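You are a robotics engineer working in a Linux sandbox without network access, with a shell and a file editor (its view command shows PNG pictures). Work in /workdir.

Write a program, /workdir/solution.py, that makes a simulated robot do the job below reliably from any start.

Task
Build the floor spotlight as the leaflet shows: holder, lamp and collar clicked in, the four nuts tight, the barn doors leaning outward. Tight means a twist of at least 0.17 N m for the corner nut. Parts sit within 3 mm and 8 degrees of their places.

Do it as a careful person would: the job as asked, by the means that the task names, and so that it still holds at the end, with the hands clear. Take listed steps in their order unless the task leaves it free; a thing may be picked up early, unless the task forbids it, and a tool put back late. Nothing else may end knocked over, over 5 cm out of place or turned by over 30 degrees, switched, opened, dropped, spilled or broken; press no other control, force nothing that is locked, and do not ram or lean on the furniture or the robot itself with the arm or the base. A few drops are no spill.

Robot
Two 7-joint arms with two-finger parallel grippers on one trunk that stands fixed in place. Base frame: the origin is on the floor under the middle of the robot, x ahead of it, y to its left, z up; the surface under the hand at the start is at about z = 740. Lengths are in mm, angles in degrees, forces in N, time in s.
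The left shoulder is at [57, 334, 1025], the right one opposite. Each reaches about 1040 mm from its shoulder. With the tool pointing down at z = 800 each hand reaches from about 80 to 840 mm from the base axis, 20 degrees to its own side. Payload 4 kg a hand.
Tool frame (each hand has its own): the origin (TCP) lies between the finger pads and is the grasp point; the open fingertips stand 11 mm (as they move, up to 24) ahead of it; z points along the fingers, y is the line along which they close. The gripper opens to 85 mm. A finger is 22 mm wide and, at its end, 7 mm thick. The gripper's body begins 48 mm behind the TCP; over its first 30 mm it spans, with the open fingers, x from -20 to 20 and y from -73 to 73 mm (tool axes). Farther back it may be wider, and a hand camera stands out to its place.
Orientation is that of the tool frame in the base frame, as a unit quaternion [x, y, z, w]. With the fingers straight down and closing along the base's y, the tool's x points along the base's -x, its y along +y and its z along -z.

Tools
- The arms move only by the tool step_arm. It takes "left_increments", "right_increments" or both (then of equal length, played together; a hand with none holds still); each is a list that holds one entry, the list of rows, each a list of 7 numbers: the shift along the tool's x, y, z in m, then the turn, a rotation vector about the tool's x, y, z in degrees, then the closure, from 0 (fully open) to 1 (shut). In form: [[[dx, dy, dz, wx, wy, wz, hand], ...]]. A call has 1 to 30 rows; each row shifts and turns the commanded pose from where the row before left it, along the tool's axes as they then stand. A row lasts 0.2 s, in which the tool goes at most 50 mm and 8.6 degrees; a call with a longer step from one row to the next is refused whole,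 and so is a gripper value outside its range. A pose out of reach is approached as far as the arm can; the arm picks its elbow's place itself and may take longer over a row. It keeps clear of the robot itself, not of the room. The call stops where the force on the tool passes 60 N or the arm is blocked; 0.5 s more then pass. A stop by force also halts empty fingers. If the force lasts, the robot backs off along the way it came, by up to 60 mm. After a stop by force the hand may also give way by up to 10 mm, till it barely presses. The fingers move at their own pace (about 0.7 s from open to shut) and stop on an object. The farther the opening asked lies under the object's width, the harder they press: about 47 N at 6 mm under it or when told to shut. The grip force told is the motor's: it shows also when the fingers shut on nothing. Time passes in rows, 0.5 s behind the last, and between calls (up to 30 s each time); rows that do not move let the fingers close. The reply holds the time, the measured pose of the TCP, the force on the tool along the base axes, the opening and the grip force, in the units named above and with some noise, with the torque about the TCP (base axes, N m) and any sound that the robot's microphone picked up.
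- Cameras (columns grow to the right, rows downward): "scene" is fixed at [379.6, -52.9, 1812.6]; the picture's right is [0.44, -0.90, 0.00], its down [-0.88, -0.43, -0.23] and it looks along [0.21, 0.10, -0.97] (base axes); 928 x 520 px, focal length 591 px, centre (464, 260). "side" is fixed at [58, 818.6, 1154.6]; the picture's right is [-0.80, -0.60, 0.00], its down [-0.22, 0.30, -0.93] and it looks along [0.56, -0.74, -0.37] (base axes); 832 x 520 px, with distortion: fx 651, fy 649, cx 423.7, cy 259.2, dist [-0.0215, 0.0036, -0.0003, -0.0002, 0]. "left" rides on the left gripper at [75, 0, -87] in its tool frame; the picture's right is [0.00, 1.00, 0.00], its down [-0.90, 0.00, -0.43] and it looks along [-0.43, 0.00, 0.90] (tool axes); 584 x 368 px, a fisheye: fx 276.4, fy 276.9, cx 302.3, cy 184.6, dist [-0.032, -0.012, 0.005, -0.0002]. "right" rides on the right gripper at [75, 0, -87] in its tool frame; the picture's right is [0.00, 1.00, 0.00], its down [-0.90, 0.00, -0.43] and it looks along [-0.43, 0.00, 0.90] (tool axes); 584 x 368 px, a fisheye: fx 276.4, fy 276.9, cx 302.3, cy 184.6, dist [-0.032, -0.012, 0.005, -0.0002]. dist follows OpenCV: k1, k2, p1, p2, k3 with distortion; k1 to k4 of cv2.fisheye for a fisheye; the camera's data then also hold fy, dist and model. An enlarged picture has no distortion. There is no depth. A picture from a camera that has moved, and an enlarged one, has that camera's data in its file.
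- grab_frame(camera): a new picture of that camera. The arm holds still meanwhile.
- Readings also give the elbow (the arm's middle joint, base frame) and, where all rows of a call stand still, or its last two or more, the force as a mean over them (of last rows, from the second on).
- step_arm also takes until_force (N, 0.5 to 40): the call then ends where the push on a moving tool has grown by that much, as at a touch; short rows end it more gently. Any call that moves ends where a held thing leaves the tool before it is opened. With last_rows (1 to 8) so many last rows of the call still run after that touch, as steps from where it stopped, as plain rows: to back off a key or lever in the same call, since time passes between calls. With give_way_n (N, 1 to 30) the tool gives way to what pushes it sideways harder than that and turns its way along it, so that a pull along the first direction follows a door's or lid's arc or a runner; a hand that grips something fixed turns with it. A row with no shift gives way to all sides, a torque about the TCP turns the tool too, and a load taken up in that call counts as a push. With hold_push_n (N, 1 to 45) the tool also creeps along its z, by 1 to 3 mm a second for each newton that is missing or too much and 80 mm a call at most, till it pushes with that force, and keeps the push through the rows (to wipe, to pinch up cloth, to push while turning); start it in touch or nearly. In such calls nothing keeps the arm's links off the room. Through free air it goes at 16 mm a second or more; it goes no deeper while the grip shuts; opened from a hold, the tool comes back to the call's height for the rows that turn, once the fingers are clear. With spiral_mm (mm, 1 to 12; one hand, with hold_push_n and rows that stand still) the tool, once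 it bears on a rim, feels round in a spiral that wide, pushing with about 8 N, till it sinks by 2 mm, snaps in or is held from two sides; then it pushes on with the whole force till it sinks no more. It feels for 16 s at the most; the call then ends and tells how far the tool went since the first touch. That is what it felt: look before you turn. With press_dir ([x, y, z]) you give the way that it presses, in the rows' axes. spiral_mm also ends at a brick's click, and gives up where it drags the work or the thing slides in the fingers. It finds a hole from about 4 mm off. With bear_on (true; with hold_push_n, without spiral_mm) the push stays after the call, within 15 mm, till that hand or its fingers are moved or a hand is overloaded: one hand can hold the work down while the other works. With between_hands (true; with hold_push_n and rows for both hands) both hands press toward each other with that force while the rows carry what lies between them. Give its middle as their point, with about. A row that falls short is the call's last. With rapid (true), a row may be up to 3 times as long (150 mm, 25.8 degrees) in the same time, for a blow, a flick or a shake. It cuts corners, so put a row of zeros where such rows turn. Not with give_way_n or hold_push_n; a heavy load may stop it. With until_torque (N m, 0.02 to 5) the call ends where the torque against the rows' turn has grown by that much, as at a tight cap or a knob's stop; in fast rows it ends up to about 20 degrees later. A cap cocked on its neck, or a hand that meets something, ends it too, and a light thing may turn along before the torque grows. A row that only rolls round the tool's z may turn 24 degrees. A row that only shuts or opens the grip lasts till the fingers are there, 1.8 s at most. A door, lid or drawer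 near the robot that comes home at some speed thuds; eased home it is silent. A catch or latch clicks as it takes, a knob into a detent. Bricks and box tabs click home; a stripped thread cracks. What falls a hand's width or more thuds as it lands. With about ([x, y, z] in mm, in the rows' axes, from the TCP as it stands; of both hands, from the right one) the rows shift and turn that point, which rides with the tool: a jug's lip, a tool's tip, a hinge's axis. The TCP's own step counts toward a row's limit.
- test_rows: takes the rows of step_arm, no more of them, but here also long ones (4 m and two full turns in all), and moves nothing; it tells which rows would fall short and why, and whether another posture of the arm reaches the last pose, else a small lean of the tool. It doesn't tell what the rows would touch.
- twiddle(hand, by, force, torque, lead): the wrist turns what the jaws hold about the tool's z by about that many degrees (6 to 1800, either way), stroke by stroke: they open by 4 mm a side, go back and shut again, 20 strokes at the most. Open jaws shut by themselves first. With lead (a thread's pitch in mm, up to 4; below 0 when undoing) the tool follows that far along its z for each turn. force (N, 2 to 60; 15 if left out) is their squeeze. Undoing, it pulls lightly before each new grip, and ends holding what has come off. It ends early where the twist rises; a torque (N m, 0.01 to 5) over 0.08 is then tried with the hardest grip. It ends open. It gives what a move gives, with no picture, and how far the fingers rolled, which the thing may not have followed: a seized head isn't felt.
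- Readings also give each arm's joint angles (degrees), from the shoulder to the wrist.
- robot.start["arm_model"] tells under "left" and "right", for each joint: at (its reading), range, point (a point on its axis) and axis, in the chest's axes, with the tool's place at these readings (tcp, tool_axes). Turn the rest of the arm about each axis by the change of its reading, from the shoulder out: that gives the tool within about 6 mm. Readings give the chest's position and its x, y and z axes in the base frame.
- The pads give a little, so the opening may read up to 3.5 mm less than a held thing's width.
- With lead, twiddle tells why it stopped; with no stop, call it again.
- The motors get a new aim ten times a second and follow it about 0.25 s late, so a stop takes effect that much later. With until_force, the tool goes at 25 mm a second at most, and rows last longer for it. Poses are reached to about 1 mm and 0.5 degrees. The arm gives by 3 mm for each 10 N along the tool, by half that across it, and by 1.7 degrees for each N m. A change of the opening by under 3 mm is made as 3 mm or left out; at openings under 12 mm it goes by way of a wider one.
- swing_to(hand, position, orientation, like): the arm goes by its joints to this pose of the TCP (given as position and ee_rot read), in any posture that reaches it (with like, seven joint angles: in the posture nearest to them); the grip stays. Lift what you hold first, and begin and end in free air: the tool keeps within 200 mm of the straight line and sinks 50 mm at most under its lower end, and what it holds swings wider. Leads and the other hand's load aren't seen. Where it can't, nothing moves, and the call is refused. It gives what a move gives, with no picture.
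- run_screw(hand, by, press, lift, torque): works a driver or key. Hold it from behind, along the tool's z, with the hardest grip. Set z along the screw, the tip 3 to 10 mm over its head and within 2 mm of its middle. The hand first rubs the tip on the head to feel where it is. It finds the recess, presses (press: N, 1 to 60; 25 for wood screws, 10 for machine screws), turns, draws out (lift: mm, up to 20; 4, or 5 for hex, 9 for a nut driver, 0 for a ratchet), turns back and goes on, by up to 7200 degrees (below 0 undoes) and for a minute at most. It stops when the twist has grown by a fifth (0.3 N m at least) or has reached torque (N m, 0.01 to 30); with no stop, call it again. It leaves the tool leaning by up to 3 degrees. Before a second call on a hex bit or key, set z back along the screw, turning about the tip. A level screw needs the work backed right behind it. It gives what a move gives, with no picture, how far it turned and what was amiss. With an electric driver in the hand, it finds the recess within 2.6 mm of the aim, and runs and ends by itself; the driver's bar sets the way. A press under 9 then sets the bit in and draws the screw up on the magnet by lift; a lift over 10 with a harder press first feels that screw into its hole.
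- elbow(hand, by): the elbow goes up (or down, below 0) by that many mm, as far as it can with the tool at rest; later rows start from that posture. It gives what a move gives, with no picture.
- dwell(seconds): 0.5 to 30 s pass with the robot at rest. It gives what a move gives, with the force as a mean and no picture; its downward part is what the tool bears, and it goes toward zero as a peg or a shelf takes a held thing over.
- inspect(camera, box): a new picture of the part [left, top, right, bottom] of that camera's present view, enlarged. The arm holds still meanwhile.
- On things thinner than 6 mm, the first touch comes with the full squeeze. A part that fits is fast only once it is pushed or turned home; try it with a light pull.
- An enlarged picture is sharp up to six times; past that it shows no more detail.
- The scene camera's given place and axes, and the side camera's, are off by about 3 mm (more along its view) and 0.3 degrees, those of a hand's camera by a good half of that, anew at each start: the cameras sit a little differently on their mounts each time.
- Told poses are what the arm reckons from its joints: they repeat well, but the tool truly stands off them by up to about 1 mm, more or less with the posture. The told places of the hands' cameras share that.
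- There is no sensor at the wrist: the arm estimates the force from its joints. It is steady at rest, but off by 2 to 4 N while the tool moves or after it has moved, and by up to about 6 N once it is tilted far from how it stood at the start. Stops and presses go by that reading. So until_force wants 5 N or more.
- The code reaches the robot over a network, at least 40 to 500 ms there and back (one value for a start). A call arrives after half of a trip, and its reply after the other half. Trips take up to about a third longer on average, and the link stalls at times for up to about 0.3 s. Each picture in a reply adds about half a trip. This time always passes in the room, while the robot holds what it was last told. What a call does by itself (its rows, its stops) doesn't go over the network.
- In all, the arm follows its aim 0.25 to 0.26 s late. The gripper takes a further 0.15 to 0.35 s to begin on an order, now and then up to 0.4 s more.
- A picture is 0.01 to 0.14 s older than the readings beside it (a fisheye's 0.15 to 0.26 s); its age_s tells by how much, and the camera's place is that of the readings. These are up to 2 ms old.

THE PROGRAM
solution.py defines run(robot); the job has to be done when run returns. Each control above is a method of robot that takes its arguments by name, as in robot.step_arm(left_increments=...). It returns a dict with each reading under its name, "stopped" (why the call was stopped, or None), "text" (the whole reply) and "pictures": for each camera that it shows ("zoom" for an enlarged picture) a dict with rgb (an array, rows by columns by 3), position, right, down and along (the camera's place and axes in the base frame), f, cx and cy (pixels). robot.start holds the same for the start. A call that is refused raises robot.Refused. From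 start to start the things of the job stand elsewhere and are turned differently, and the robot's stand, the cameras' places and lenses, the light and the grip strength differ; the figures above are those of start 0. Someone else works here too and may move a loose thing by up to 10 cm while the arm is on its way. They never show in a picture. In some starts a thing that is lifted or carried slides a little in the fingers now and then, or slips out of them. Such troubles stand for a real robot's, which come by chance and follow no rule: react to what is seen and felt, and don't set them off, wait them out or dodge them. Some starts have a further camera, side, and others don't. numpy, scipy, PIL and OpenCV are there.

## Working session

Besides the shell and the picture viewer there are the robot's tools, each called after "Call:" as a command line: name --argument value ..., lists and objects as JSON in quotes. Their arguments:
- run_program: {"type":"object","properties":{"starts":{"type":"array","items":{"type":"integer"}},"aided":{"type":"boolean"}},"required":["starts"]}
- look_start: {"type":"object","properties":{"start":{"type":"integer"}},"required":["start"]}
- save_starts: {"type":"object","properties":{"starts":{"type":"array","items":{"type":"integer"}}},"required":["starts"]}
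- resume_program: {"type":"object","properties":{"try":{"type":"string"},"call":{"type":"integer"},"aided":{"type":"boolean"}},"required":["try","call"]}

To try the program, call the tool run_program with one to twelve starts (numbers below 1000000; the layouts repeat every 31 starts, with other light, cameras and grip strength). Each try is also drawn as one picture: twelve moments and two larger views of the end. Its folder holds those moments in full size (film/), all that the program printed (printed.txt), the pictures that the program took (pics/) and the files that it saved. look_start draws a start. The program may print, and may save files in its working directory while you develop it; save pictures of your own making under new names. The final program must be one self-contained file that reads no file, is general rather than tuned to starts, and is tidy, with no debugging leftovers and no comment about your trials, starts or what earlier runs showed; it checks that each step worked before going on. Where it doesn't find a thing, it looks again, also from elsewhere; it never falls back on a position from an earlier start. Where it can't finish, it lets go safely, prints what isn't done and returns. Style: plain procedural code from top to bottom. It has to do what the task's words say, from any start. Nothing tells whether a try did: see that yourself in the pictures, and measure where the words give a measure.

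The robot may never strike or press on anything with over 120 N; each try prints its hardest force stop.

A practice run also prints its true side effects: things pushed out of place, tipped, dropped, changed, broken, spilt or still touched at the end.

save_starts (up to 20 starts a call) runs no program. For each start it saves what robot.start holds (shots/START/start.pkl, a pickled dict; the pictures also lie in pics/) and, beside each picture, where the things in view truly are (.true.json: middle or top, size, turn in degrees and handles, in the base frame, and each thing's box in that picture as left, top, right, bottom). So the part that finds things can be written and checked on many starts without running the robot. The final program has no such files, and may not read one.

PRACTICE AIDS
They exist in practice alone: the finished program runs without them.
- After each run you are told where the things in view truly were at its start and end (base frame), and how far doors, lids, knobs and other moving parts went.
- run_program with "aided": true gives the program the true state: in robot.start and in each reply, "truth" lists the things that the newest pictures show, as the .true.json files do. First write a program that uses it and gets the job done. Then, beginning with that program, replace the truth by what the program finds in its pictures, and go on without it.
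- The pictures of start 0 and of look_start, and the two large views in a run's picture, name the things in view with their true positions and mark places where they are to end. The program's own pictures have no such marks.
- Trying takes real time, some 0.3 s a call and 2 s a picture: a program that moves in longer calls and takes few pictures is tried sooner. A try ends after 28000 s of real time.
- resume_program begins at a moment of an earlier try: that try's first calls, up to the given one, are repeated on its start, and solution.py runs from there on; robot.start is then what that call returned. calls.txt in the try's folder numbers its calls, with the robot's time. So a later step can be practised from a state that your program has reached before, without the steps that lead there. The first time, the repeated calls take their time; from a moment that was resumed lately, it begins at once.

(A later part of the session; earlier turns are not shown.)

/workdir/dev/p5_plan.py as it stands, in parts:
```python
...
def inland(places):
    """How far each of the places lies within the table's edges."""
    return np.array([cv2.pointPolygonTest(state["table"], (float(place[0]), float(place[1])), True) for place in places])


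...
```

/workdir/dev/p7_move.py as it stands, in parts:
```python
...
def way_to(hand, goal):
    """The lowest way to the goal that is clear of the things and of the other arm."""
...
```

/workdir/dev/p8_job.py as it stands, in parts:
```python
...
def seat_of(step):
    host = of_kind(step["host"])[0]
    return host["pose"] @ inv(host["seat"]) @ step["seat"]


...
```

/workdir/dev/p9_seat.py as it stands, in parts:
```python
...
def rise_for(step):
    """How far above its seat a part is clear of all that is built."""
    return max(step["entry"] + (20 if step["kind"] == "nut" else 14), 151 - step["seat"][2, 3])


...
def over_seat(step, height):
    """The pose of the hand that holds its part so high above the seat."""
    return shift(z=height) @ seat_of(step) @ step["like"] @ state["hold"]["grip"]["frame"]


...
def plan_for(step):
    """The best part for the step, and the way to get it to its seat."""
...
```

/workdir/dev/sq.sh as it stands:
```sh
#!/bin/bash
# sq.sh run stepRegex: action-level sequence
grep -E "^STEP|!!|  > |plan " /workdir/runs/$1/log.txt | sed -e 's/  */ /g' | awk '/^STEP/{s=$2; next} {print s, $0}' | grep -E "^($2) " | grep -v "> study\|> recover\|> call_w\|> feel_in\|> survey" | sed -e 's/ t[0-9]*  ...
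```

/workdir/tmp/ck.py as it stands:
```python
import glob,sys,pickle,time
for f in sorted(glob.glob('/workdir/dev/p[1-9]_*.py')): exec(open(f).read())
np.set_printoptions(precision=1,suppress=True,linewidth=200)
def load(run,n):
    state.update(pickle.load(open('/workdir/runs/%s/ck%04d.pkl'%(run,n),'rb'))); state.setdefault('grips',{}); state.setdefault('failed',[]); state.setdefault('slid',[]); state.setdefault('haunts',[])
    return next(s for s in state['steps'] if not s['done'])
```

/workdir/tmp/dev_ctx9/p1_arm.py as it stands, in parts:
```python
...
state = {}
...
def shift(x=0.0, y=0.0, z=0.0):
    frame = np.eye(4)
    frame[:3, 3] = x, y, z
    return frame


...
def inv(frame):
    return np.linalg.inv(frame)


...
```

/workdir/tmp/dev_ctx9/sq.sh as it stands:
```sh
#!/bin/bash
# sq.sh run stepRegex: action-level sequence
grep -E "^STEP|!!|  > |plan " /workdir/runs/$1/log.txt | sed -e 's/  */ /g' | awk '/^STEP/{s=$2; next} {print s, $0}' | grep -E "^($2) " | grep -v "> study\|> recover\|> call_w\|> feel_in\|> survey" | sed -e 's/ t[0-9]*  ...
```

```bash
cd /workdir && cat dev/p6_see.py; sed -n 95,188p dev/p2_mesh.py
```

```text
# ---------------------------------------------------------------- looking from nearby

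def look(hand, point, half):
    """An enlarged picture, from the hand's camera, of what lies within half (mm) of the point."""
    lens = state["lenses"][hand]
    ray = carry(inv(tool(hand) @ lens["mount"]), point)
    reach = min(lens["f"] * half / norm(ray), 150)
    middle = np.array([lens["cx"], lens["cy"]]) + lens["f"] * np.radians(angle_between(ray, Z)) * unit(ray[:2])
    middle = np.clip(middle, reach + 1, np.subtract(lens["rgb"].shape[1::-1], reach + 1))
    call("dwell", seconds=0.5)
    reply = call("inspect", camera=hand, box=np.r_[middle - reach, middle + reach].tolist())
    return as_picture(reply["pictures"]["zoom"], state["correction"][hand])


def in_view(hand, point):
    return angle_between(carry(inv(tool(hand) @ state["lenses"][hand]["mount"]), point), Z) < 25


def pads_at(width):
    tip = tip_of(width)
    side = [(11, tip - 37.5), (11, tip - 4.65), (9.65, tip - 1.35), (6.35, tip)]
    outline = side + [(-x, z) for x, z in side[::-1]]
    pad = prism(outline, width / 2, width / 2 + 1.55) + prism(outline, width / 2 + 1.55, width / 2 + 6.62)
    return shape_of(round_about(moved(turn_x(90), pad), 2), 1)


def calibrate(hand):
    """Learns from the finger pads how the hand's camera sits on its mount. Returns how well they showed."""
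    scores = []
    for width, play in ((85, 3), (45, 0.5)):
        width = set_grip(hand, width)
        picture = look(hand, tool(hand)[:3, 3], 25 + 0.4 * width)
        pads, score = max((fit(pads_at(width), tool(hand) @ shift(x, y), [picture], (play, play, play, 0.1, 0.1, 0.1),
                               widths=(play / 2, 0.7, 0.4, 0.25), prior=tool(hand))
                           for x, y in ((0, 0), (play, 0), (-play, 0), (0, play), (0, -play))), key=lambda item: item[1])
        state["correction"][hand] = state["correction"][hand] @ inv(picture["pose"]) @ tool(hand) @ inv(pads) @ picture["pose"]
        scores.append(score)
    return min(scores)


def hand_solid(hand):
    width = float(reading(hand, "grip_width"))
    faces = [face for corners in hand_boxes(width, width)[:4] for face in box(*corners.T.ravel())]
    return shape_of(round_about(faces, 2), 50), tool(hand)


def blockers_of(thing):
    """What may hide the thing: the hands and the things about it."""
    hands = [hand_solid(hand) for hand in HANDS if norm(tool(hand)[:3, 3] - centre_of(thing)) < 300]
    return hands + solids(centre_of(thing), radius_of(SHAPES[thing["kind"]]) + 40, [thing])


def likely_poses(shape, pose, picture, blockers, axes, reach, swivel):
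    """The poses that best suit the picture's edges, the shape being shifted along the first two axes and turned about the third."""
    chosen = visible_edges(shape, pose, picture, blockers, 260)
    if len(chosen) < 10:
        return []
    pivot, step = carry(pose, middle_of(shape)), max(1.2, reach / 14)
    scale = min(1.0, 2 * norm(pivot - picture["pose"][:3, 3]) / picture["f"] / step)
    image = cv2.resize(picture["image"], None, fx=scale, fy=scale, interpolation=cv2.INTER_AREA)
    stack = stacked(edge_layers(image), image[:0, :, 0], 3).reshape(8, *image.shape[:2])
    steps = np.arange(-int(reach / step), int(reach / step) + 1) * step
    shifts, found = np.array([(a, b) for a in steps for b in steps]) @ axes[:, :2].T, []
    for angle in np.linspace(-swivel, swivel, 2 * int(np.radians(swivel) * radius_of(shape) / step + 0.7) + 1) if swivel else (0,):
        turned = nudged(pose, pivot, np.r_[0, 0, 0, axes[:, 2] * angle])
        points = carry(turned, shape["points"][chosen])
        along = project(picture, points + shape["tangents"][chosen] @ turned[:3, :3].T) - project(picture, points)
        layers = np.round(np.arctan2(along[:, 0], -along[:, 1]) * 8 / np.pi).astype(int) % 8
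        pixels = np.clip((project(picture, points + shifts[:, None]) + 0.5) * scale, 0, np.subtract(image.shape[1::-1], 1)).astype(int)
        scores = stack[layers, pixels[..., 1], pixels[..., 0]].mean(1)
        found += [(scores[index], shift(*shifts[index]) @ turned) for index in np.argsort(-scores)[:12]]
    kept = []
    for _, candidate in sorted(found, key=lambda item: -item[0]):
        if len(kept) < 3 and all(rows_between(candidate, other, 2.5 * step) > 1 for other in kept):
            kept.append(candidate)
    return kept


def facing(thing, eye):
    """How squarely the eye sees the face of a flat part: 0 from its edge, 1 from the front. 1 for other parts."""
    return abs(unit(centre_of(thing) - eye) @ thing["pose"][:3, :3] @ FLAT[thing["kind"]]) if thing["kind"] in FLAT else 1.0


def locate(thing, pictures, reach, play, axes=np.eye(3), swivel=6):
    """The pose at which the pictures show a thing that is thought to be within reach (mm), and the share of its edges found.
    A flat part seen from its edge is not shifted in its plane."""
    shape, blockers, pose = SHAPES[thing["kind"]], blockers_of(thing), thing["pose"]
    picture = max(pictures, key=lambda picture: facing(thing, picture["pose"][:3, 3]))
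    if facing(thing, picture["pose"][:3, 3]) < 0.22:
        normal = FLAT[thing["kind"]]
        fits = [fit(shape, pose @ shift(*normal * off), pictures, (0.02, 0.02, 2, 0.5, 0.5, 0.02), blockers,
                    axes=pose[:3, :3] @ np.c_[X, np.cross(normal, X), normal]) for off in np.arange(-4.5, 5, 1.5) if abs(off) <= reach]
    else:
        swivel = 0 if KINDS[thing["kind"]]["round"] and abs(pose[:3, 2] @ axes[:, 2]) > 0.95 else swivel
        starts = [pose] + (likely_poses(shape, pose, picture, blockers, axes, reach, swivel) if reach else [])
        widths = (1.8,) * (len(pictures) > 1) + (max(1, reach / 14), 0.6, 0.3)
        fits = [fit(shape, start, pictures, play, blockers, widths, axes, pose if reach < 10 else None) for start in starts]
    return max(fits, key=lambda item: item[1] - 0.04 * norm(item[0][:3, 3] - pose[:3, 3]) / max(reach, 1))


def move(thing, pose):
    """Sets a thing to the pose. What is built on the chassis goes along with it."""
    change = pose @ inv(thing["pose"])
    for other in state["things"]:
        if other is thing or "seat" in other and thing is state["chassis"]:
            other["pose"] = change @ other["pose"]


def lettering(picture, pose):
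    """Above 0 if the picture shows letters on the front of a chassis at that pose, below 0 if it shows none."""
    rows = carry(pose, [[(x, -y, 8.2) for x in range(-24, 25)] for y in (59.5, 61, 62.5)])
    pixels, seen = project(picture, rows), np.ones(rows.shape[:2], bool)
    for shape, other in solids(pose[:3, 3], 100):
        seen &= ~hidden(carry(inv(other), picture["pose"][:3, 3]), carry(inv(other), rows.reshape(-1, 3)), shape).reshape(seen.shape)
    seen &= (np.abs(pixels / picture["image"].shape[1::-1] - 0.5) < 0.5).all(2)
    steps = np.abs(np.diff(np.log(sample(picture["image"], pixels).mean(2) + 10)))[seen[:, 1:] & seen[:, :-1]]
    return np.median(steps) - 0.03 if len(steps) > 60 else 0.0


def scene_tiles():
    size = np.array(state["lenses"]["scene"]["rgb"].shape[1::-1])
    boxes = [np.r_[corner, corner + 0.34 * size] for corner in size * [(x, y) for y in (0, 0.33, 0.66) for x in (0, 0.33, 0.66)]]
    return [as_picture(call("inspect", camera="scene", box=np.minimum(part, np.r_[size, size]).tolist())["pictures"]["zoom"])
            for part in boxes]
    return chosen


# ---------------------------------------------------------------- fitting a shape to pictures

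def camera_pose(data):
    frame = shift(*data["position"])
    frame[:3, :3] = Rotation.from_matrix(np.c_[data["right"], data["down"], data["along"]]).as_matrix()
    return frame


def as_picture(data, correction=np.eye(4)):
    return {"image": cv2.GaussianBlur(data["rgb"].astype(np.float32), (0, 0), 0.9), "f": data["f"],
            "centre": np.array([data["cx"], data["cy"]]) - 0.5, "pose": camera_pose(data) @ correction}


def project(picture, points):
    local = carry(inv(picture["pose"]), points)
    return picture["f"] * local[..., :2] / np.maximum(local[..., 2:], 1.0) + picture["centre"]


def sample(image, pixels):
    flat = pixels.reshape(len(pixels), -1, 2).astype(np.float32)
    values = cv2.remap(image, flat, None, cv2.INTER_LINEAR, borderMode=cv2.BORDER_REPLICATE)
    return values.reshape(*pixels.shape[:-1], -1)


def measure_edges(picture, points, tangents, reach):
    """For each edge point: the offsets (mm) and strengths of the picture's edges beside it,
    and the direction in space along which the offsets count."""
    pixels = project(picture, points)
    along = project(picture, points + tangents * 0.1) - pixels
    rays = points - picture["pose"][:3, 3]
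    sideways = unit(np.cross(rays, tangents))
    foreshortened = norm(np.cross(unit(rays), tangents)) < 0.25
    along = unit(along)
    across = along[:, ::-1] * (-1, 1)
    scale = ((project(picture, points + sideways * 0.1) - pixels) * across).sum(1) * 10
    steps = int(reach * np.median(np.abs(scale))) + 4
    offsets = np.arange(-steps, steps + 1)
    spots = pixels[:, None, None] + offsets[None, :, None, None] * across[:, None, None] \
        + np.array([-2.5, 0, 2.5])[None, None, :, None] * along[:, None, None]
    profile = sample(picture["image"], spots).mean(2)
    slope = norm(profile[:, 2:] - profile[:, :-2])
    before, here, after = slope[:, :-2], slope[:, 1:-1], slope[:, 2:]
    contrast = (here - 1.5) / (profile[:, 2:-2].mean(2) + 25)
    strength = np.where((here > before) & (here >= after), np.clip(contrast, 0, None), 0)
    strength = strength ** 2 / (strength ** 2 + 0.07 ** 2) * ~foreshortened[:, None]
    place = offsets[2:-2] + 0.5 * (after - before) / np.maximum(2 * here - before - after, 1e-6)
    best = np.argsort(-strength, axis=1)[:, :5]
    found = np.take_along_axis(np.clip(place, -steps, steps), best, 1) / np.where(np.abs(scale) < 1e-3, 1, scale)[:, None]
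    return found, np.take_along_axis(strength, best, 1), sideways


def nudged(pose, pivot, change):
    """The pose shifted by change[:3] and turned about the pivot by change[3:], in base axes."""
    return shift(*(pivot + change[:3])) @ turn(change[3:]) @ shift(*-pivot) @ pose


def fit(shape, pose, pictures, play, blockers=(), widths=(1.5, 0.7, 0.3), axes=np.eye(3), prior=None):
    """Moves the pose till the shape's edges lie on the pictures' edges.

    play: how far the pose is expected to lie off the prior, along and about the given axes (mm, degrees).
    Returns the pose and the share of the edges that were found."""
    prior = pose if prior is None else prior
    middle = middle_of(shape)
    basis = np.kron(np.eye(2), axes)
    stiffness = basis @ np.diag(1 / np.square(play)) @ basis.T
    score = 0.0
    for width in widths:
        pivot, parts = carry(pose, middle), []
        for picture in pictures:
            chosen = visible_edges(shape, pose, picture, blockers)
            if len(chosen) > 5:
                points = carry(pose, shape["points"][chosen])
                found, strength, sideways = measure_edges(picture, points, shape["tangents"][chosen] @ pose[:3, :3].T, 3 * width)
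                grain = norm(points - picture["pose"][:3, 3]) / picture["f"]
                parts.append((found, strength, np.c_[sideways, np.radians(np.cross(points - pivot, sideways))], grain))
        if not parts:
            return pose, 0.0
        found, strength, jacobian, grain = (np.concatenate(column) for column in zip(*parts))
        strayed = np.r_[pivot - carry(prior, middle), turn_vector(pose @ inv(prior))]
        change = np.zeros(6)
        for spread in np.geomspace(width, width * 0.45, 6):
            spreads = np.hypot(spread, 0.5 * grain)[:, None]
            misses = found - (jacobian @ change)[:, None]
            likely = strength * np.exp(-0.5 * (misses / spreads) ** 2)
            weights = likely / (likely.sum(1, keepdims=True) + 0.15) / (8 * spreads ** 2)
            normal = jacobian.T @ (jacobian * weights.sum(1, keepdims=True))
            change = np.linalg.solve(normal + stiffness, jacobian.T @ (weights * found).sum(1) - stiffness @ strayed)
        pose = nudged(pose, pivot, change)
        misses = (found - (jacobian @ change)[:, None]) / np.hypot(0.3, 0.8 * grain)[:, None]
        score = float((strength * np.exp(-0.5 * misses ** 2)).max(1).sum() / max(len(found), 25))
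    return pose, score
```

View /workdir/tmp/m.png

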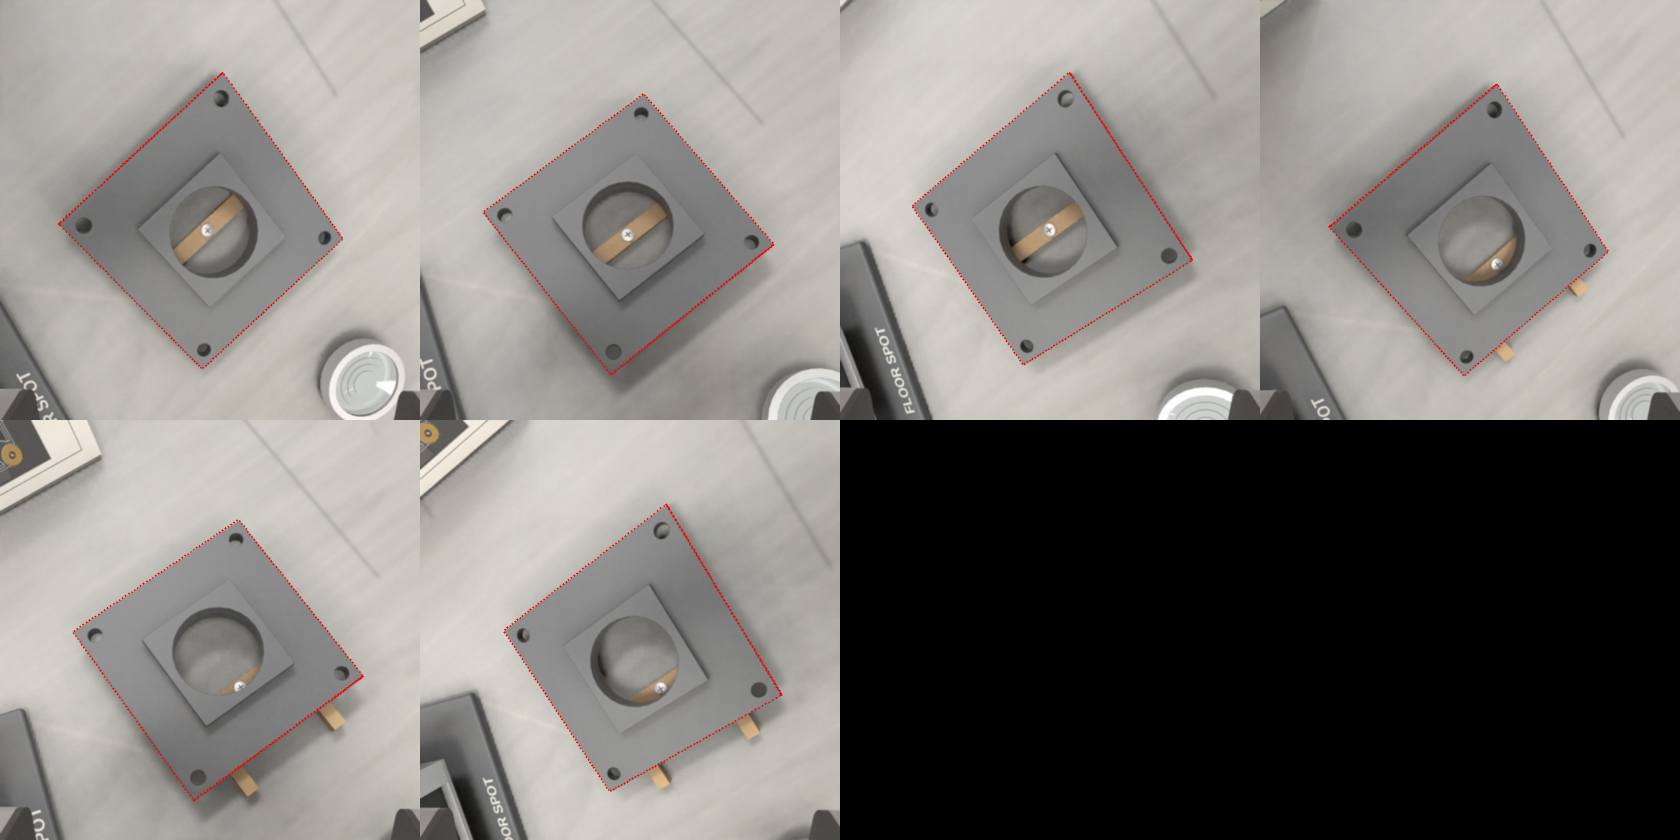

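```bash
cd /workdir && dev/sq.sh 036_start149 "13" 900; echo; grep -n "STEP 13" runs/036_start149/log.txt | head -5; n=$(grep -n "STEP 13" runs/036_start149/log.txt | head -1 | cut -d: -f1); sed -n "$n,+42p" runs/036_start149/log.txt | cut -c1-260; cat runs/036_start149/printed.txt | tail -5
```

```text
plan 2.4 r L0 w54 g25 gc0.8 last:r L0 w54 g5 gc0.8;refine #967;plan -0.6 r L0 w54 g25 gc0.8 last:r L0 w54 g5 gc0.8;pick_up #969;plan 0.0 last:r L0 w54 g5 gc0.8;put_home #980;!! the arm was stopped on its way;!! the lens is not where it was;seek #1001;!! no lens is to be seen;seek #1324;!! no lens is to be seen;seek #1646;!! no lens is to be seen;


815:STEP 13 lens #963
821:STEP 13 lens #969
834:STEP 13 lens #980
844:STEP 13 lens #985
850:STEP 13 lens #1001
STEP 13 lens #963
  plan 2.4 first:right lean0 w54 gap25 gc0.8 last:right lean0 w54 gap5 gc0.8  0.9s
   travel right [487.1 -450.4 872.4] ways 2 lack 0 err [-0.0 -0.2 0.1] [-0.2 0.4 0.2] q [ -6  30  14 102  -9  50 -66] 9s
  > refine #967 t1894 real3120
   locate lens 0.90 at [488.4 -449.3 749.7] moved [1.2 1.1 0.2] [0.1 0.0 1.1] o0969_172.jpg 0.0s
        truth off [-0.4 -0.7 -0.7] tilt 0 mine 0 yaw -161.0 mine 1
STEP 13 lens #969
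  plan -0.6 first:right lean0 w54 gap25 gc0.8 last:right lean0 w54 gap5 gc0.8  0.8s
  > pick_up #969 t1896 real3123
   travel right [488.4 -449.3 802.4] ways 1 lack 0 err [0.3 -0.1 0.2] [0.1 0.1 -0.0] q [ -8  37  12 106 -11  38 -62] 2s
   locate lens 0.89 at [488.7 -449.3 749.7] moved [0.3 -0.0 0.2] [0.1 0.0 0.3] o0974_173.jpg 0.0s
        truth off [-0.7 -0.7 -0.7] tilt 0 mine 0 yaw -161.0 mine 92
     line right err [0.6 0.2 -0.3] [0.2 0.0 0.1]
   #976 t1906 step_arm {'until_force': 8} [488.7 -449.5 772.2] F [1.4 0.9 1.1] w 62.0 
     line right err [-0.0 -0.2 -0.2] [0.2 0.0 0.1]
   shut right 52.8 F [1.5 0.7 0.5]
     line right err [-0.4 0.2 -0.6] [0.0 0.0 0.0]
   locate lens 0.87 at [488.2 -449.1 788.8] moved [0.1 0.2 0.1] [0.1 0.1 0.1] o0980_174.jpg 0.0s
        truth off [-0.2 -0.9 0.2] tilt 0 mine 0 yaw -161.0 mine 92
STEP 13 lens #980
  plan 0.0 last:right lean0 w54 gap5 gc0.8  0.0s
  > put_home #980 t1912 real3146
   #982 t1918 step_arm {} [584.1 -35.7 994.3] F [1.3 0.1 1.1] w 0.0 heard: thud | stopped in row 17 (right hand): the held thing left the tool; the commanded pose is now the measured one
  !! put_home the arm was stopped on its way
  > recover #982 t1918 real3158
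   #983 t1921 dwell {'seconds': 2} heard: thud, thud
   shut right 0.0 F [0.9 0.1 1.3]
  !! recover the lens is not where it was
  > recover #984 t1922 real3165
STEP 13 lens #985
  > study #985 t1925 real3169
   travel right [197.0 -706.0 960.0] ways 1 lack 0 err [-0.1 -0.3 0.4] [0.2 0.0 0.2] q [-56  18  19 102  -6  61   7] 6s
   travel left [576.6 -19.1 998.0] ways 1 lack 0 err [0.3 -0.4 0.0] [-0.0 0.1 -0.1] q [ 26  41  -1  58 -16  75  18] 6s
   travel left [453.9 -1.2 963.8] ways 1 lack 0 err [-0.1 0.3 0.2] [-0.1 -0.1 0.1] q [ 44  15   5 118  -6  14   6] 3s
   travel left [492.6 -119.1 998.0] ways 1 lack 0 err [0.5 0.1 0.4] [-0.2 0.0 0.0] q [ 61  41  17  59   5  74 -12] 3s
STEP 13 lens #1001
  > seek #1001 t1952 real3208
  > survey #1001 t1952 real3208
   travel left [197.0 706.0 960.0] ways 1 lack 0 err [-0.7 -0.2 0.5] [0.0 -0.3 0.0] q [-35  21  48 104 -18  63  19] 14s
  > study #1014 t1968 real3239
   travel left [446.6 500.7 998.0] ways 1 lack 0 err [0.2 -0.6 -0.5] [-0.2 0.0 -0.0] q [-25  15  14 101 -23  63  36] 4s
   travel left [561.6 463.8 1004.1] ways 1 lack 0 err [0.3 0.4 -0.5] [0.3 0.2 0.2] q [-8 41 16 57 -8 95  6] 3s
   travel left [480.3 374.5 998.0] ways 1 lack 0 err [-0.3 0.6 0.1] [-0.1 0.1 -0.0] q [ 20  15  19 101  13  60 -25] 3s
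lens: no lens is to be seen
lens: no lens is to be seen
lens: no lens is to be seen
Not done: lens, collar, filter, leaf, leaf, leaf, leaf
calls 1969 sim 3490 real 4515 cpu 235 steps 13
```

```bash
cd /workdir && cat runs/036_start139/printed.txt; grep -E "^STEP" runs/036_start139/log.txt | awk '{print $2}' | uniq -c | tr '\n' ' '; echo; grep -h -i -E "left the tool|leaves the tool|thud" runs/03[0-6]_*/log.txt | cut -c1-250 | head -40
```

```text
lamp: the lamp could not be gripped
lamp: the lamp is not where it was
The spotlight is built.
calls 2062 sim 3697 real 4838 cpu 192 steps 20
      4 0       4 1      15 2       4 3       4 4       4 5       4 6       4 7      59 8       4 9       4 10       4 11       4 12       4 13       5 14       4 15       9 16       5 17       5 18       5 19 
   #907 t1789 step_arm {} [623.6 108.8 906.2] F [-1.9 0.5 -0.4] w 56.8 stopped in row 3 (left hand): the held thing left the tool; the commanded pose is now the measured one
   #919 t1502 step_arm {} [542.4 -57.1 906.0] F [2.2 -0.9 3.3] w 55.8 stopped in row 2 (right hand): the held thing left the tool; the commanded pose is now the measured one
   #935 t1525 step_arm {} [552.2 -173.4 966.8] F [1.1 -1.0 0.3] w 0.0 heard: thud | stopped in row 12 (right hand): the held thing left the tool; the commanded pose is now the measured one
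   #144 t216 step_arm {} [610.9 606.3 762.4] F [-0.6 -0.7 -0.7] w 0.0 stopped in row 1 (left hand): the held thing left the tool; the commanded pose is now the measured one
   #381 t581 step_arm {} [599.1 443.4 873.2] F [-1.7 -2.3 -1.0] w 0.0 stopped in row 5 (left hand): the held thing left the tool; the commanded pose is now the measured one
   #900 t1652 step_arm {} [435.5 413.6 891.8] F [-1.5 0.1 -1.3] w 19.0 stopped in row 6 (left hand): the held thing left the tool; the commanded pose is now the measured one
   #1020 t1818 step_arm {} [424.1 476.1 907.0] F [-1.0 0.8 -0.9] w 56.8 stopped in row 2 (left hand): the held thing left the tool; the commanded pose is now the measured one
   #829 t1413 step_arm {} [574.7 16.2 930.4] F [0.9 -0.8 2.0] w 26.8 heard: thud | stopped in row 11 (left hand): the held thing left the tool; the commanded pose is now the measured one
   #924 t1555 step_arm {} [629.6 181.8 906.5] F [1.6 0.7 0.9] w 56.8 stopped in row 2 (left hand): the held thing left the tool; the commanded pose is now the measured one
   #905 t1574 swing_to {'hand': 'left', 'position': [514.1040109221017, -104.28699830800433, 875.8962109315547], 'like': [50.764563478783295, 45.42103669307693, 0.0, 72.6966939118346, 17.871331860090702, 54.28324375494065, -69.2567386770217], 'orient
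   #919 t1671 step_arm {} [667.6 -43.2 907.9] F [-0.1 0.1 5.2] w 53.2 stopped in row 3 (right hand): the held thing left the tool; the commanded pose is now the measured one
   #1059 t1916 step_arm {} [512.0 -49.5 993.0] F [-1.2 0.6 4.2] w 30.0 heard: pop, thud, thud
   #885 t1688 step_arm {} [555.6 142.9 979.6] F [-0.5 0.2 -0.1] w 0.0 heard: thud | stopped in row 12 (right hand): the held thing left the tool; the commanded pose is now the measured one
   #981 t1837 step_arm {} [492.9 208.4 907.4] F [0.4 -2.7 -0.8] w 51.8 stopped in row 3 (left hand): the held thing left the tool; the commanded pose is now the measured one
   #1250 t2351 step_arm {} [513.4 516.9 769.3] F [0.0 -0.8 1.4] w 0.0 stopped in row 1 (left hand): the held thing left the tool; the commanded pose is now the measured one
   #1260 t2168 step_arm {} [262.3 565.3 768.6] F [-0.5 0.4 1.0] w 0.0 stopped in row 1 (left hand): the held thing left the tool; the commanded pose is now the measured one
   #138 t220 step_arm {} [578.9 404.1 783.9] F [1.6 3.8 2.1] w 0.0 stopped in row 1 (left hand): the held thing left the tool; the commanded pose is now the measured one
   #116 t141 step_arm {'hold_push_n': 24.0} [539.7 -52.4 902.5] F [0.3 -0.6 5.2] w 71.0 heard: snap | stopped in row 6 (right hand): the held thing left the tool; the commanded pose is now the measured one
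   #119 t187 step_arm {} [611.8 156.7 902.2] F [0.0 1.6 -0.3] w 74.8 stopped in row 3 (left hand): the held thing left the tool; the commanded pose is now the measured one
   #116 t182 step_arm {} [440.2 473.1 907.7] F [0.3 0.1 -1.3] w 77.2 stopped in row 5 (left hand): the held thing left the tool; the commanded pose is now the measured one
   #167 t278 step_arm {} [400.2 133.3 764.7] F [-1.1 1.4 -1.6] w 38.8 heard: thud
   #208 t378 step_arm {} [408.2 135.8 764.7] F [-0.5 0.3 -1.2] w 38.8 heard: thud
   #209 t379 step_arm {} [409.0 135.2 800.0] F [-2.0 -1.1 -2.1] w 38.8 heard: thud, thud
   #313 t622 step_arm {} [480.5 110.1 767.2] F [0.4 0.2 -1.2] w 38.8 heard: thud
   #314 t623 step_arm {} [479.9 110.7 802.8] F [-1.2 0.7 -2.4] w 38.8 heard: thud
   #527 t1170 step_arm {} [400.8 132.7 764.9] F [-1.0 1.3 -0.9] w 38.8 heard: thud, thud | stops so far: 1, the hardest at 60 N
   #114 t165 step_arm {} [615.3 -90.2 902.7] F [0.1 -1.5 2.3] w 72.0 stopped in row 3 (right hand): the held thing left the tool; the commanded pose is now the measured one
   #113 t137 step_arm {} [697.0 -90.1 901.9] F [-0.3 -0.4 1.8] w 74.2 stopped in row 3 (right hand): the held thing left the tool; the commanded pose is now the measured one
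   #118 t166 step_arm {} [564.4 -4.6 902.0] F [-1.0 2.0 2.1] w 74.2 stopped in row 2 (right hand): the held thing left the tool; the commanded pose is now the measured one
   #123 t161 step_arm {} [668.6 -42.1 902.2] F [0.0 0.5 3.1] w 74.8 stopped in row 1 (right hand): the held thing left the tool; the commanded pose is now the measured one
   #126 t201 step_arm {} [536.5 257.9 904.7] F [-1.0 -0.3 0.3] w 74.5 stopped in row 4 (left hand): the held thing left the tool; the commanded pose is now the measured one
   #116 t173 step_arm {} [706.8 23.6 921.1] F [0.2 -0.6 0.4] w 74.4 stopped in row 3 (left hand): the held thing left the tool; the commanded pose is now the measured one
   #136 t212 step_arm {} [572.4 191.8 902.8] F [-2.1 1.5 7.1] w 71.8 stopped in row 3 (left hand): the held thing left the tool; the commanded pose is now the measured one
   #138 t214 step_arm {} [572.5 191.4 908.8] F [-0.1 -0.7 -0.4] w 73.8 stopped in row 1 (left hand): the held thing left the tool; the commanded pose is now the measured one
   #189 t285 step_arm {} [410.0 595.2 805.1] F [0.0 0.2 0.3] w 0.0 heard: thud | stopped in row 5 (left hand): the held thing left the tool; the commanded pose is now the measured one
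   #376 t569 step_arm {} [363.5 544.9 870.5] F [2.0 1.7 1.0] w 0.0 stopped in row 1 (left hand): the held thing left the tool; the commanded pose is now the measured one
   #1406 t2189 step_arm {} [522.8 363.5 903.9] F [0.8 0.2 0.2] w 74.1 stopped in row 2 (left hand): the held thing left the tool; the commanded pose is now the measured one
   #239 t332 step_arm {} [458.8 675.9 892.4] F [-1.0 -0.4 0.9] w 0.0 stopped in row 5 (left hand): the held thing left the tool; the commanded pose is now the measured one
   #1120 t1997 step_arm {'hold_push_n': 24.0} [708.1 24.0 903.2] F [0.4 0.8 1.8] w 72.0 heard: snap | stopped in row 6 (left hand): the held thing left the tool; the commanded pose is now the measured one
   #330 t438 step_arm {} [634.8 277.2 880.0] F [-0.3 0.0 -0.8] w 0.0 stopped in row 5 (left hand): the held thing left the tool; the commanded pose is now the measured one
```

```bash
cd /workdir && export OMP_NUM_THREADS=1 OPENBLAS_NUM_THREADS=1; cat tmp/h1.py; cat > tmp/h4.py <<'E'
exec(open('/workdir/tmp/ck.py').read())
step=load('036_start149',980)
print(state['table'], state['chassis']['pose'][:3,3])
plan,thing=plan_for(step); way=plan['last']; step["like"]=inv(shift(z=step["proud"]) @ seat_of(step)) @ way["pose"]
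hand=state['hold']['hand']; path=way_to(hand,over_seat(step,rise_for(step)))
for p in path: print(p[:3,3], inland([p[:3,3]]))
E
python3 tmp/h4.py; grep -h -B12 "left the tool" runs/03[0-6]_*/log.txt | grep -E "^STEP|left the tool" | grep -B1 -E "w (0.0|19.0|26.8) " | cut -c1-150
```

```text
exec(open('/workdir/tmp/ck.py').read())
import os
def test(run,n):
    step=load(run,n); hold=state['hold']
    if not hold: return
    plan,thing=plan_for(step)
    hand=hold['hand']
    if 'last' in plan:
        step['like']=inv(shift(z=step["proud"]) @ seat_of(step)) @ plan['last']["pose"]
        goal=over_seat(step,rise_for(step))
    elif 'meeting' in plan: goal=plan['meeting']@hold['grip']['frame']
    elif 'down' in plan: goal=shift(z=40)@plan['down']['pose']@hold['grip']['frame']
    else: return
    t0=time.time(); path=[state['aim'][hand]]+way_to(hand,goal); dt=time.time()-t0
    tree=cKDTree(all_points([thing])); fine=[p for a,b in zip(path,path[1:]) for p in between(a,b,4)]
    d=[tree.query(carry(p@inv(hold['grip']['frame']),SHAPES[thing['kind']]['points'][::3]),distance_upper_bound=30)[0].min() for p in fine]
    w=float(reading(hand,'grip_width')); hp=hand_points(hand_boxes(w,w),4)
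    e=[tree.query(carry(p,hp),distance_upper_bound=30)[0].min() for p in fine]
    print(run[-2:],n,thing['kind'][:7],'load %.0f hand %.0f rows %d top %.0f %.1fs'%(min(d),min(e),len(path),max(p[2,3] for p in path),dt),end='; ')
for run in sys.argv[1:]:
    for f in sorted(glob.glob('/workdir/runs/%s/ck*.pkl'%run)): test(run,int(f[-8:-4]))
    print()
[[ 513.5  579.4]
 [ 377.4 -614.9]
 [1003.3 -686.3]
 [1139.4  508. ]] [582.5 -37.  739.8]
[ 488.3 -449.2  838.9] [91.4]
[ 488.3 -449.2  865.5] [91.5]
[ 488.3 -449.3  892.2] [91.5]
[ 488.3 -449.3  892.2] [91.5]
[ 516.4 -419.9  902. ] [116.]
[ 540.8 -387.5  912.1] [136.6]
[ 561.4 -352.5  922.2] [153.2]
[ 578.1 -315.6  932.5] [165.6]
[ 590.8 -277.1  942.7] [173.8]
[ 599.5 -237.5  953. ] [177.9]
[ 604.1 -197.2  963.3] [178.]
[ 604.7 -156.6  973.5] [174.]
[ 601.4 -116.2  983.6] [166.1]
[594.2 -76.2 993.6] [154.5]
[ 583.4  -37.  1003.5] [139.3]
[ 583.4  -37.  1003.5] [139.3]
[583.3 -37.  976.8] [139.2]
[583.3 -36.9 950.2] [139.2]
[583.2 -36.9 923.5] [139.1]
STEP 15 filter #934
   #935 t1525 step_arm {} [552.2 -173.4 966.8] F [1.1 -1.0 0.3] w 0.0 heard: thud | stopped in row 12 (right hand): the held thing left the tool; the 
STEP 2 lamp #137
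   #144 t216 step_arm {} [610.9 606.3 762.4] F [-0.6 -0.7 -0.7] w 0.0 stopped in row 1 (left hand): the held thing left the tool; the commanded pose i
STEP 6 plain panel #373
   #381 t581 step_arm {} [599.1 443.4 873.2] F [-1.7 -2.3 -1.0] w 0.0 stopped in row 5 (left hand): the held thing left the tool; the commanded pose i
   #900 t1652 step_arm {} [435.5 413.6 891.8] F [-1.5 0.1 -1.3] w 19.0 stopped in row 6 (left hand): the held thing left the tool; the commanded pose 
--
STEP 13 lens #828
   #829 t1413 step_arm {} [574.7 16.2 930.4] F [0.9 -0.8 2.0] w 26.8 heard: thud | stopped in row 11 (left hand): the held thing left the tool; the co
--
STEP 13 lens #884
   #885 t1688 step_arm {} [555.6 142.9 979.6] F [-0.5 0.2 -0.1] w 0.0 heard: thud | stopped in row 12 (right hand): the held thing left the tool; the 
--
STEP 19 leaf #1243
   #1250 t2351 step_arm {} [513.4 516.9 769.3] F [0.0 -0.8 1.4] w 0.0 stopped in row 1 (left hand): the held thing left the tool; the commanded pose i
STEP 19 leaf #1253
   #1260 t2168 step_arm {} [262.3 565.3 768.6] F [-0.5 0.4 1.0] w 0.0 stopped in row 1 (left hand): the held thing left the tool; the commanded pose i
STEP 2 lamp #131
   #138 t220 step_arm {} [578.9 404.1 783.9] F [1.6 3.8 2.1] w 0.0 stopped in row 1 (left hand): the held thing left the tool; the commanded pose is n
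--
STEP 16 leaf #180
   #189 t285 step_arm {} [410.0 595.2 805.1] F [0.0 0.2 0.3] w 0.0 heard: thud | stopped in row 5 (left hand): the held thing left the tool; the comma
   #376 t569 step_arm {} [363.5 544.9 870.5] F [2.0 1.7 1.0] w 0.0 stopped in row 1 (left hand): the held thing left the tool; the commanded pose is n
--
STEP 3 ring #237
   #239 t332 step_arm {} [458.8 675.9 892.4] F [-1.0 -0.4 0.9] w 0.0 stopped in row 5 (left hand): the held thing left the tool; the commanded pose is
--
STEP 6 plain panel #321
   #330 t438 step_arm {} [634.8 277.2 880.0] F [-0.3 0.0 -0.8] w 0.0 stopped in row 5 (left hand): the held thing left the tool; the commanded pose is
STEP 7 plain panel #504
   #506 t705 step_arm {} [619.4 -167.0 974.8] F [3.1 -0.4 -1.8] w 0.0 heard: thud | stopped in row 10 (right hand): the held thing left the tool; the 
STEP 2 lamp #179
   #181 t307 step_arm {} [638.1 624.9 915.3] F [1.2 -0.3 1.5] w 0.0 heard: thud | stopped in row 8 (left hand): the held thing left the tool; the comm
STEP 4 louvred panel #329
   #338 t561 step_arm {} [425.6 374.8 880.5] F [2.0 1.1 0.6] w 0.0 stopped in row 5 (left hand): the held thing left the tool; the commanded pose is n
STEP 7 plain panel #394
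   #403 t653 step_arm {} [615.5 320.3 865.7] F [-0.3 -1.2 -0.8] w 0.0 stops so far: 1, the hardest at 60 N | stopped in row 5 (left hand): the held th
   #590 t944 step_arm {} [594.5 338.7 917.0] F [-0.8 -2.1 0.3] w 0.0 stops so far: 1, the hardest at 60 N | stopped in row 22 (left hand): the held th
   #540 t901 step_arm {} [312.5 525.9 909.8] F [-0.4 0.8 -0.6] w 0.0 stopped in row 16 (left hand): the held thing left the tool; the commanded pose i
STEP 4 louvred panel #295
   #304 t426 step_arm {} [578.8 102.9 880.3] F [0.6 0.3 -0.3] w 0.0 stopped in row 5 (right hand): the held thing left the tool; the commanded pose is
STEP 10 nut #719
   #721 t1085 step_arm {} [672.2 -198.9 942.3] F [-0.4 1.6 -0.2] w 0.0 heard: thud | stopped in row 10 (right hand): the held thing left the tool; the
--
STEP 16 leaf #1309
   #1311 t2016 step_arm {} [735.2 345.8 883.5] F [1.9 -0.6 1.2] w 0.0 stopped in row 5 (left hand): the held thing left the tool; the commanded pose i
--
STEP 19 leaf #1604
   #1612 t2386 step_arm {} [531.7 252.2 772.2] F [-0.1 1.0 -0.4] w 0.0 stopped in row 1 (left hand): the held thing left the tool; the commanded pose 
STEP 5 louvred panel #320
   #329 t603 step_arm {} [654.4 119.8 867.1] F [-0.8 0.1 -1.6] w 0.0 stopped in row 5 (left hand): the held thing left the tool; the commanded pose is
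--
STEP 3 ring #235
   #244 t374 step_arm {} [456.7 680.0 810.5] F [1.1 -1.2 0.2] w 0.0 stopped in row 5 (left hand): the held thing left the tool; the commanded pose is 
--
STEP 19 leaf #1429
   #1438 t2368 step_arm {} [557.5 469.7 808.6] F [1.2 -1.7 1.3] w 0.0 stopped in row 5 (left hand): the held thing left the tool; the commanded pose i
STEP 10 nut #614
   #616 t883 step_arm {} [658.4 -76.5 930.5] F [0.8 -0.5 1.3] w 0.0 heard: thud | stopped in row 12 (right hand): the held thing left the tool; the co
STEP 10 nut #648
   #650 t930 step_arm {} [495.2 96.2 922.0] F [0.3 -0.1 0.2] w 0.0 heard: thud | stopped in row 7 (right hand): the held thing left the tool; the comm
--
STEP 17 leaf #1360
   #1362 t2006 step_arm {} [397.1 523.0 897.5] F [1.4 -1.8 1.2] w 0.0 heard: thud | stopped in row 4 (left hand): the held thing left the tool; the co
--
STEP 2 lamp #118
   #126 t209 step_arm {} [586.9 299.1 765.8] F [-1.3 -0.1 -0.7] w 0.0 stopped in row 1 (left hand): the held thing left the tool; the commanded pose i
--
STEP 13 lens #980
   #982 t1918 step_arm {} [584.1 -35.7 994.3] F [1.3 0.1 1.1] w 0.0 heard: thud | stopped in row 17 (right hand): the held thing left the tool; the co
--
STEP 10 nut #570
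   #579 t887 step_arm {} [560.3 -319.9 796.2] F [-0.7 1.1 -0.2] w 0.0 stopped in row 5 (right hand): the held thing left the tool; the commanded pose 
--
STEP 16 leaf #1330
   #1332 t2164 step_arm {} [753.6 378.0 927.1] F [-0.5 -1.9 1.7] w 0.0 heard: thud | stopped in row 5 (left hand): the held thing left the tool; the c
STEP 17 leaf #1451
   #1453 t2352 step_arm {} [611.8 123.2 1048.1] F [-0.7 -2.9 1.2] w 0.0 heard: thud | stopped in row 10 (left hand): the held thing left the tool; the
STEP 19 leaf #1673
   #1682 t2713 step_arm {} [640.5 -165.4 802.6] F [-1.0 0.1 -2.3] w 0.0 stopped in row 5 (right hand): the held thing left the tool; the commanded pos
--
STEP 18 leaf #1585
   #1594 t2633 step_arm {} [463.0 293.8 799.4] F [1.7 -0.7 3.0] w 0.0 stopped in row 5 (left hand): the held thing left the tool; the commanded pose i
```

```bash
cd /workdir && cat > tmp/fl2.py <<'E'
import glob,re,sys,collections
for f in sorted(glob.glob('/workdir/runs/%s_*/log.txt'%sys.argv[1])):
    L=open(f).read().split('\n'); bad=collections.Counter(); flip=collections.Counter()
    for a,b in zip(L,L[1:]):
        m=re.match(r'\s+truth off \[(.*?)\] tilt (\S+) mine (\d+)',b)
        if m and m[2]!='None':
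            k=a.split(' at ')[0].split('locate ')[1][:-5]
            if abs(float(m[2])-float(m[3]))>60: bad[k+' t%s m%s'%(m[2][:-1],m[3][:-1])]+=1
            elif float(m[2])>150: flip[k]+=1
    if bad or flip: print(f.split('/')[-2],dict(bad),'true flips',dict(flip))
E
python3 tmp/fl2.py '03[0-6]'; for r in 036_start154 036_start133; do dev/sq.sh $r "1|9|10|11|12|15" 1500; echo; done
```

```text
030_start19 {'plain panel t m8': 2, 'plain panel t8 m': 1} true flips {}
031_start16 {'ring t m10': 2} true flips {}
035_start65 {'louvred panel t4 m13': 2, 'louvred panel t18 m': 1, 'louvred panel t17 m': 2, 'plain panel t17 m': 1, 'leaf t11 m': 1} true flips {}
035_start66 {'mount t m17': 11, 'mount t m18': 16} true flips {}
035_start70 {'plain panel t m17': 2} true flips {}
035_start71 {'louvred panel t m13': 2} true flips {}
036_start135 {'mount t m17': 9} true flips {}
036_start136 {'mount t m18': 14, 'mount t m17': 27} true flips {}
036_start139 {'mount t m17': 16, 'mount t m18': 6} true flips {}
036_start150 {'mount t m17': 10, 'mount t m18': 1} true flips {}
036_start152 {'mount t m18': 4, 'mount t m17': 8} true flips {}
plan 2.1 l L8 w56 g25 gc0.7 last:l L8 w56 g7 gc0.7;refine #78;plan -0.9 l L8 w56 g25 gc0.7 last:l L8 w56 g7 gc0.7;pick_up #80;plan 0.0 last:l L8 w56 g7 gc0.7;put_home #92;!! the reflector will not go in;plan 0.0 last:l L8 w56 g7 gc0.7;put_home #111;check_seat #142;plan 1.7 l L0 w22 g25 gc0.6 last:l L0 w22 g7 gc0.6;refine #573;plan -1.3 l L0 w22 g25 gc0.6 last:l L0 w22 g7 gc0.6;pick_up #575;plan 0.0 last:l L1 w22 g6 gc0.6;put_home #586;check_seat #604;tighten #606;holds_twist #661;plan 1.7 l L0 w22 g18 gc0.6 last:l L0 w22 g8 gc0.6;refine #688;plan -1.2 l L0 w22 g16 gc0.6 last:l L0 w22 g8 gc0.6;pick_up #690;plan 0.0 last:l L2 w22 g6 gc0.6;put_home #701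;check_seat #717;tighten #719;holds_twist #774;plan 2.0 l L8 w22 g25 gc0.6 last:l L8 w22 g7 gc0.6;refine #801;plan -1.1 l L8 w22 g25 gc0.6 last:l L8 w22 g7 gc0.6;pick_up #803;plan 0.0 last:l L9 w22 g6 gc0.6;put_home #814;check_seat #830;tighten #832;holds_twist #888;plan 2.7 r L30 w22 g18 gc0.7 last:r L30 w22 g6 gc0.7;refine #920;plan -0.3 r L30 w22 g18 gc0.7 last:r L30 w22 g6 gc0.7;pick_up #922;plan 0.0 last:r L31 w22 g4 gc0.7;put_home #933;!! the nut will not go in;plan 0.0 last:r L30 w22 g4 gc0.7;put_home #975;check_seat #1002;tighten #1006;holds_twist #1066;plan 6.5 r L17 w4 g25 gc1.2 down:r L17 w4 g25 gc1.2;refine #1204;plan 3.5 r L17 w4 g25 gc1.2 down:r L17 w4 g25 gc1.2;pick_up #1206;plan 3.2 r L180 w4 g0 gc1.2 down:r L17 w4 g25 gc1.2;set_down #1217;plan 3.4 l L8 w20 g25 gc1.2 last:l L8 w20 g4 gc1.2;refine #1230;plan 0.3 l L


plan 1.8 l L0 w56 g25 gc0.7 last:l L0 w56 g16 gc0.7;refine #68;plan -1.2 l L0 w56 g25 gc0.7 last:l L0 w56 g16 gc0.7;pick_up #70;plan 0.0 last:l L0 w56 g15 gc0.7;put_home #81;check_seat #99;plan 1.7 l L0 w22 g25 gc0.6 last:l L0 w22 g7 gc0.6;refine #480;plan -1.3 l L0 w22 g25 gc0.6 last:l L0 w22 g7 gc0.6;pick_up #482;plan 0.0 last:l L0 w22 g6 gc0.6;put_home #493;check_seat #509;tighten #511;holds_twist #565;plan 1.7 r L0 w22 g25 gc0.6 last:r L0 w22 g8 gc0.6;refine #596;plan -1.3 r L0 w22 g25 gc0.6 last:r L0 w22 g8 gc0.6;refine #601;plan -1.3 r L0 w22 g25 gc0.6 last:r L0 w22 g8 gc0.6;pick_up #603;plan 0.0 last:r L1 w22 g6 gc0.6;put_home #614;!! the arm was stopped on its way;!! the nut is not where it was;plan 1.7 r L0 w22 g19 gc0.6 last:r L0 w22 g8 gc0.6;refine #635;plan -1.3 r L0 w22 g19 gc0.6 last:r L0 w22 g8 gc0.6;pick_up #637;plan 0.0 last:r L0 w22 g7 gc0.6;put_home #648;!! the arm was stopped on its way;!! the nut is not where it was;make_sure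 #670;plan 1.7 l L0 w22 g25 gc0.6 last:l L0 w22 g8 gc0.6;refine #695;plan -1.3 l L0 w22 g25 gc0.6 last:l L0 w22 g8 gc0.6;pick_up #697;plan 0.0 last:l L1 w22 g6 gc0.6;put_home #708;check_seat #725;tighten #727;holds_twist #782;plan 2.1 l L8 w22 g8 gc0.6 last:l L8 w22 g8 gc0.6;refine #810;plan -0.9 l L8 w22 g9 gc0.6 last:l L8 w22 g8 gc0.6;pick_up #812;!! the nut could not be gripped;make_sure #822;plan 3.0 l L17 w22 g4 gc0.8 last:l L17 w22 g8 gc0.8;refine #838;plan 0.2 l L17 w22 g3 gc0.8 last:l L17 w22 g8 gc0.8;pick_up #840;plan 0.0 las
```

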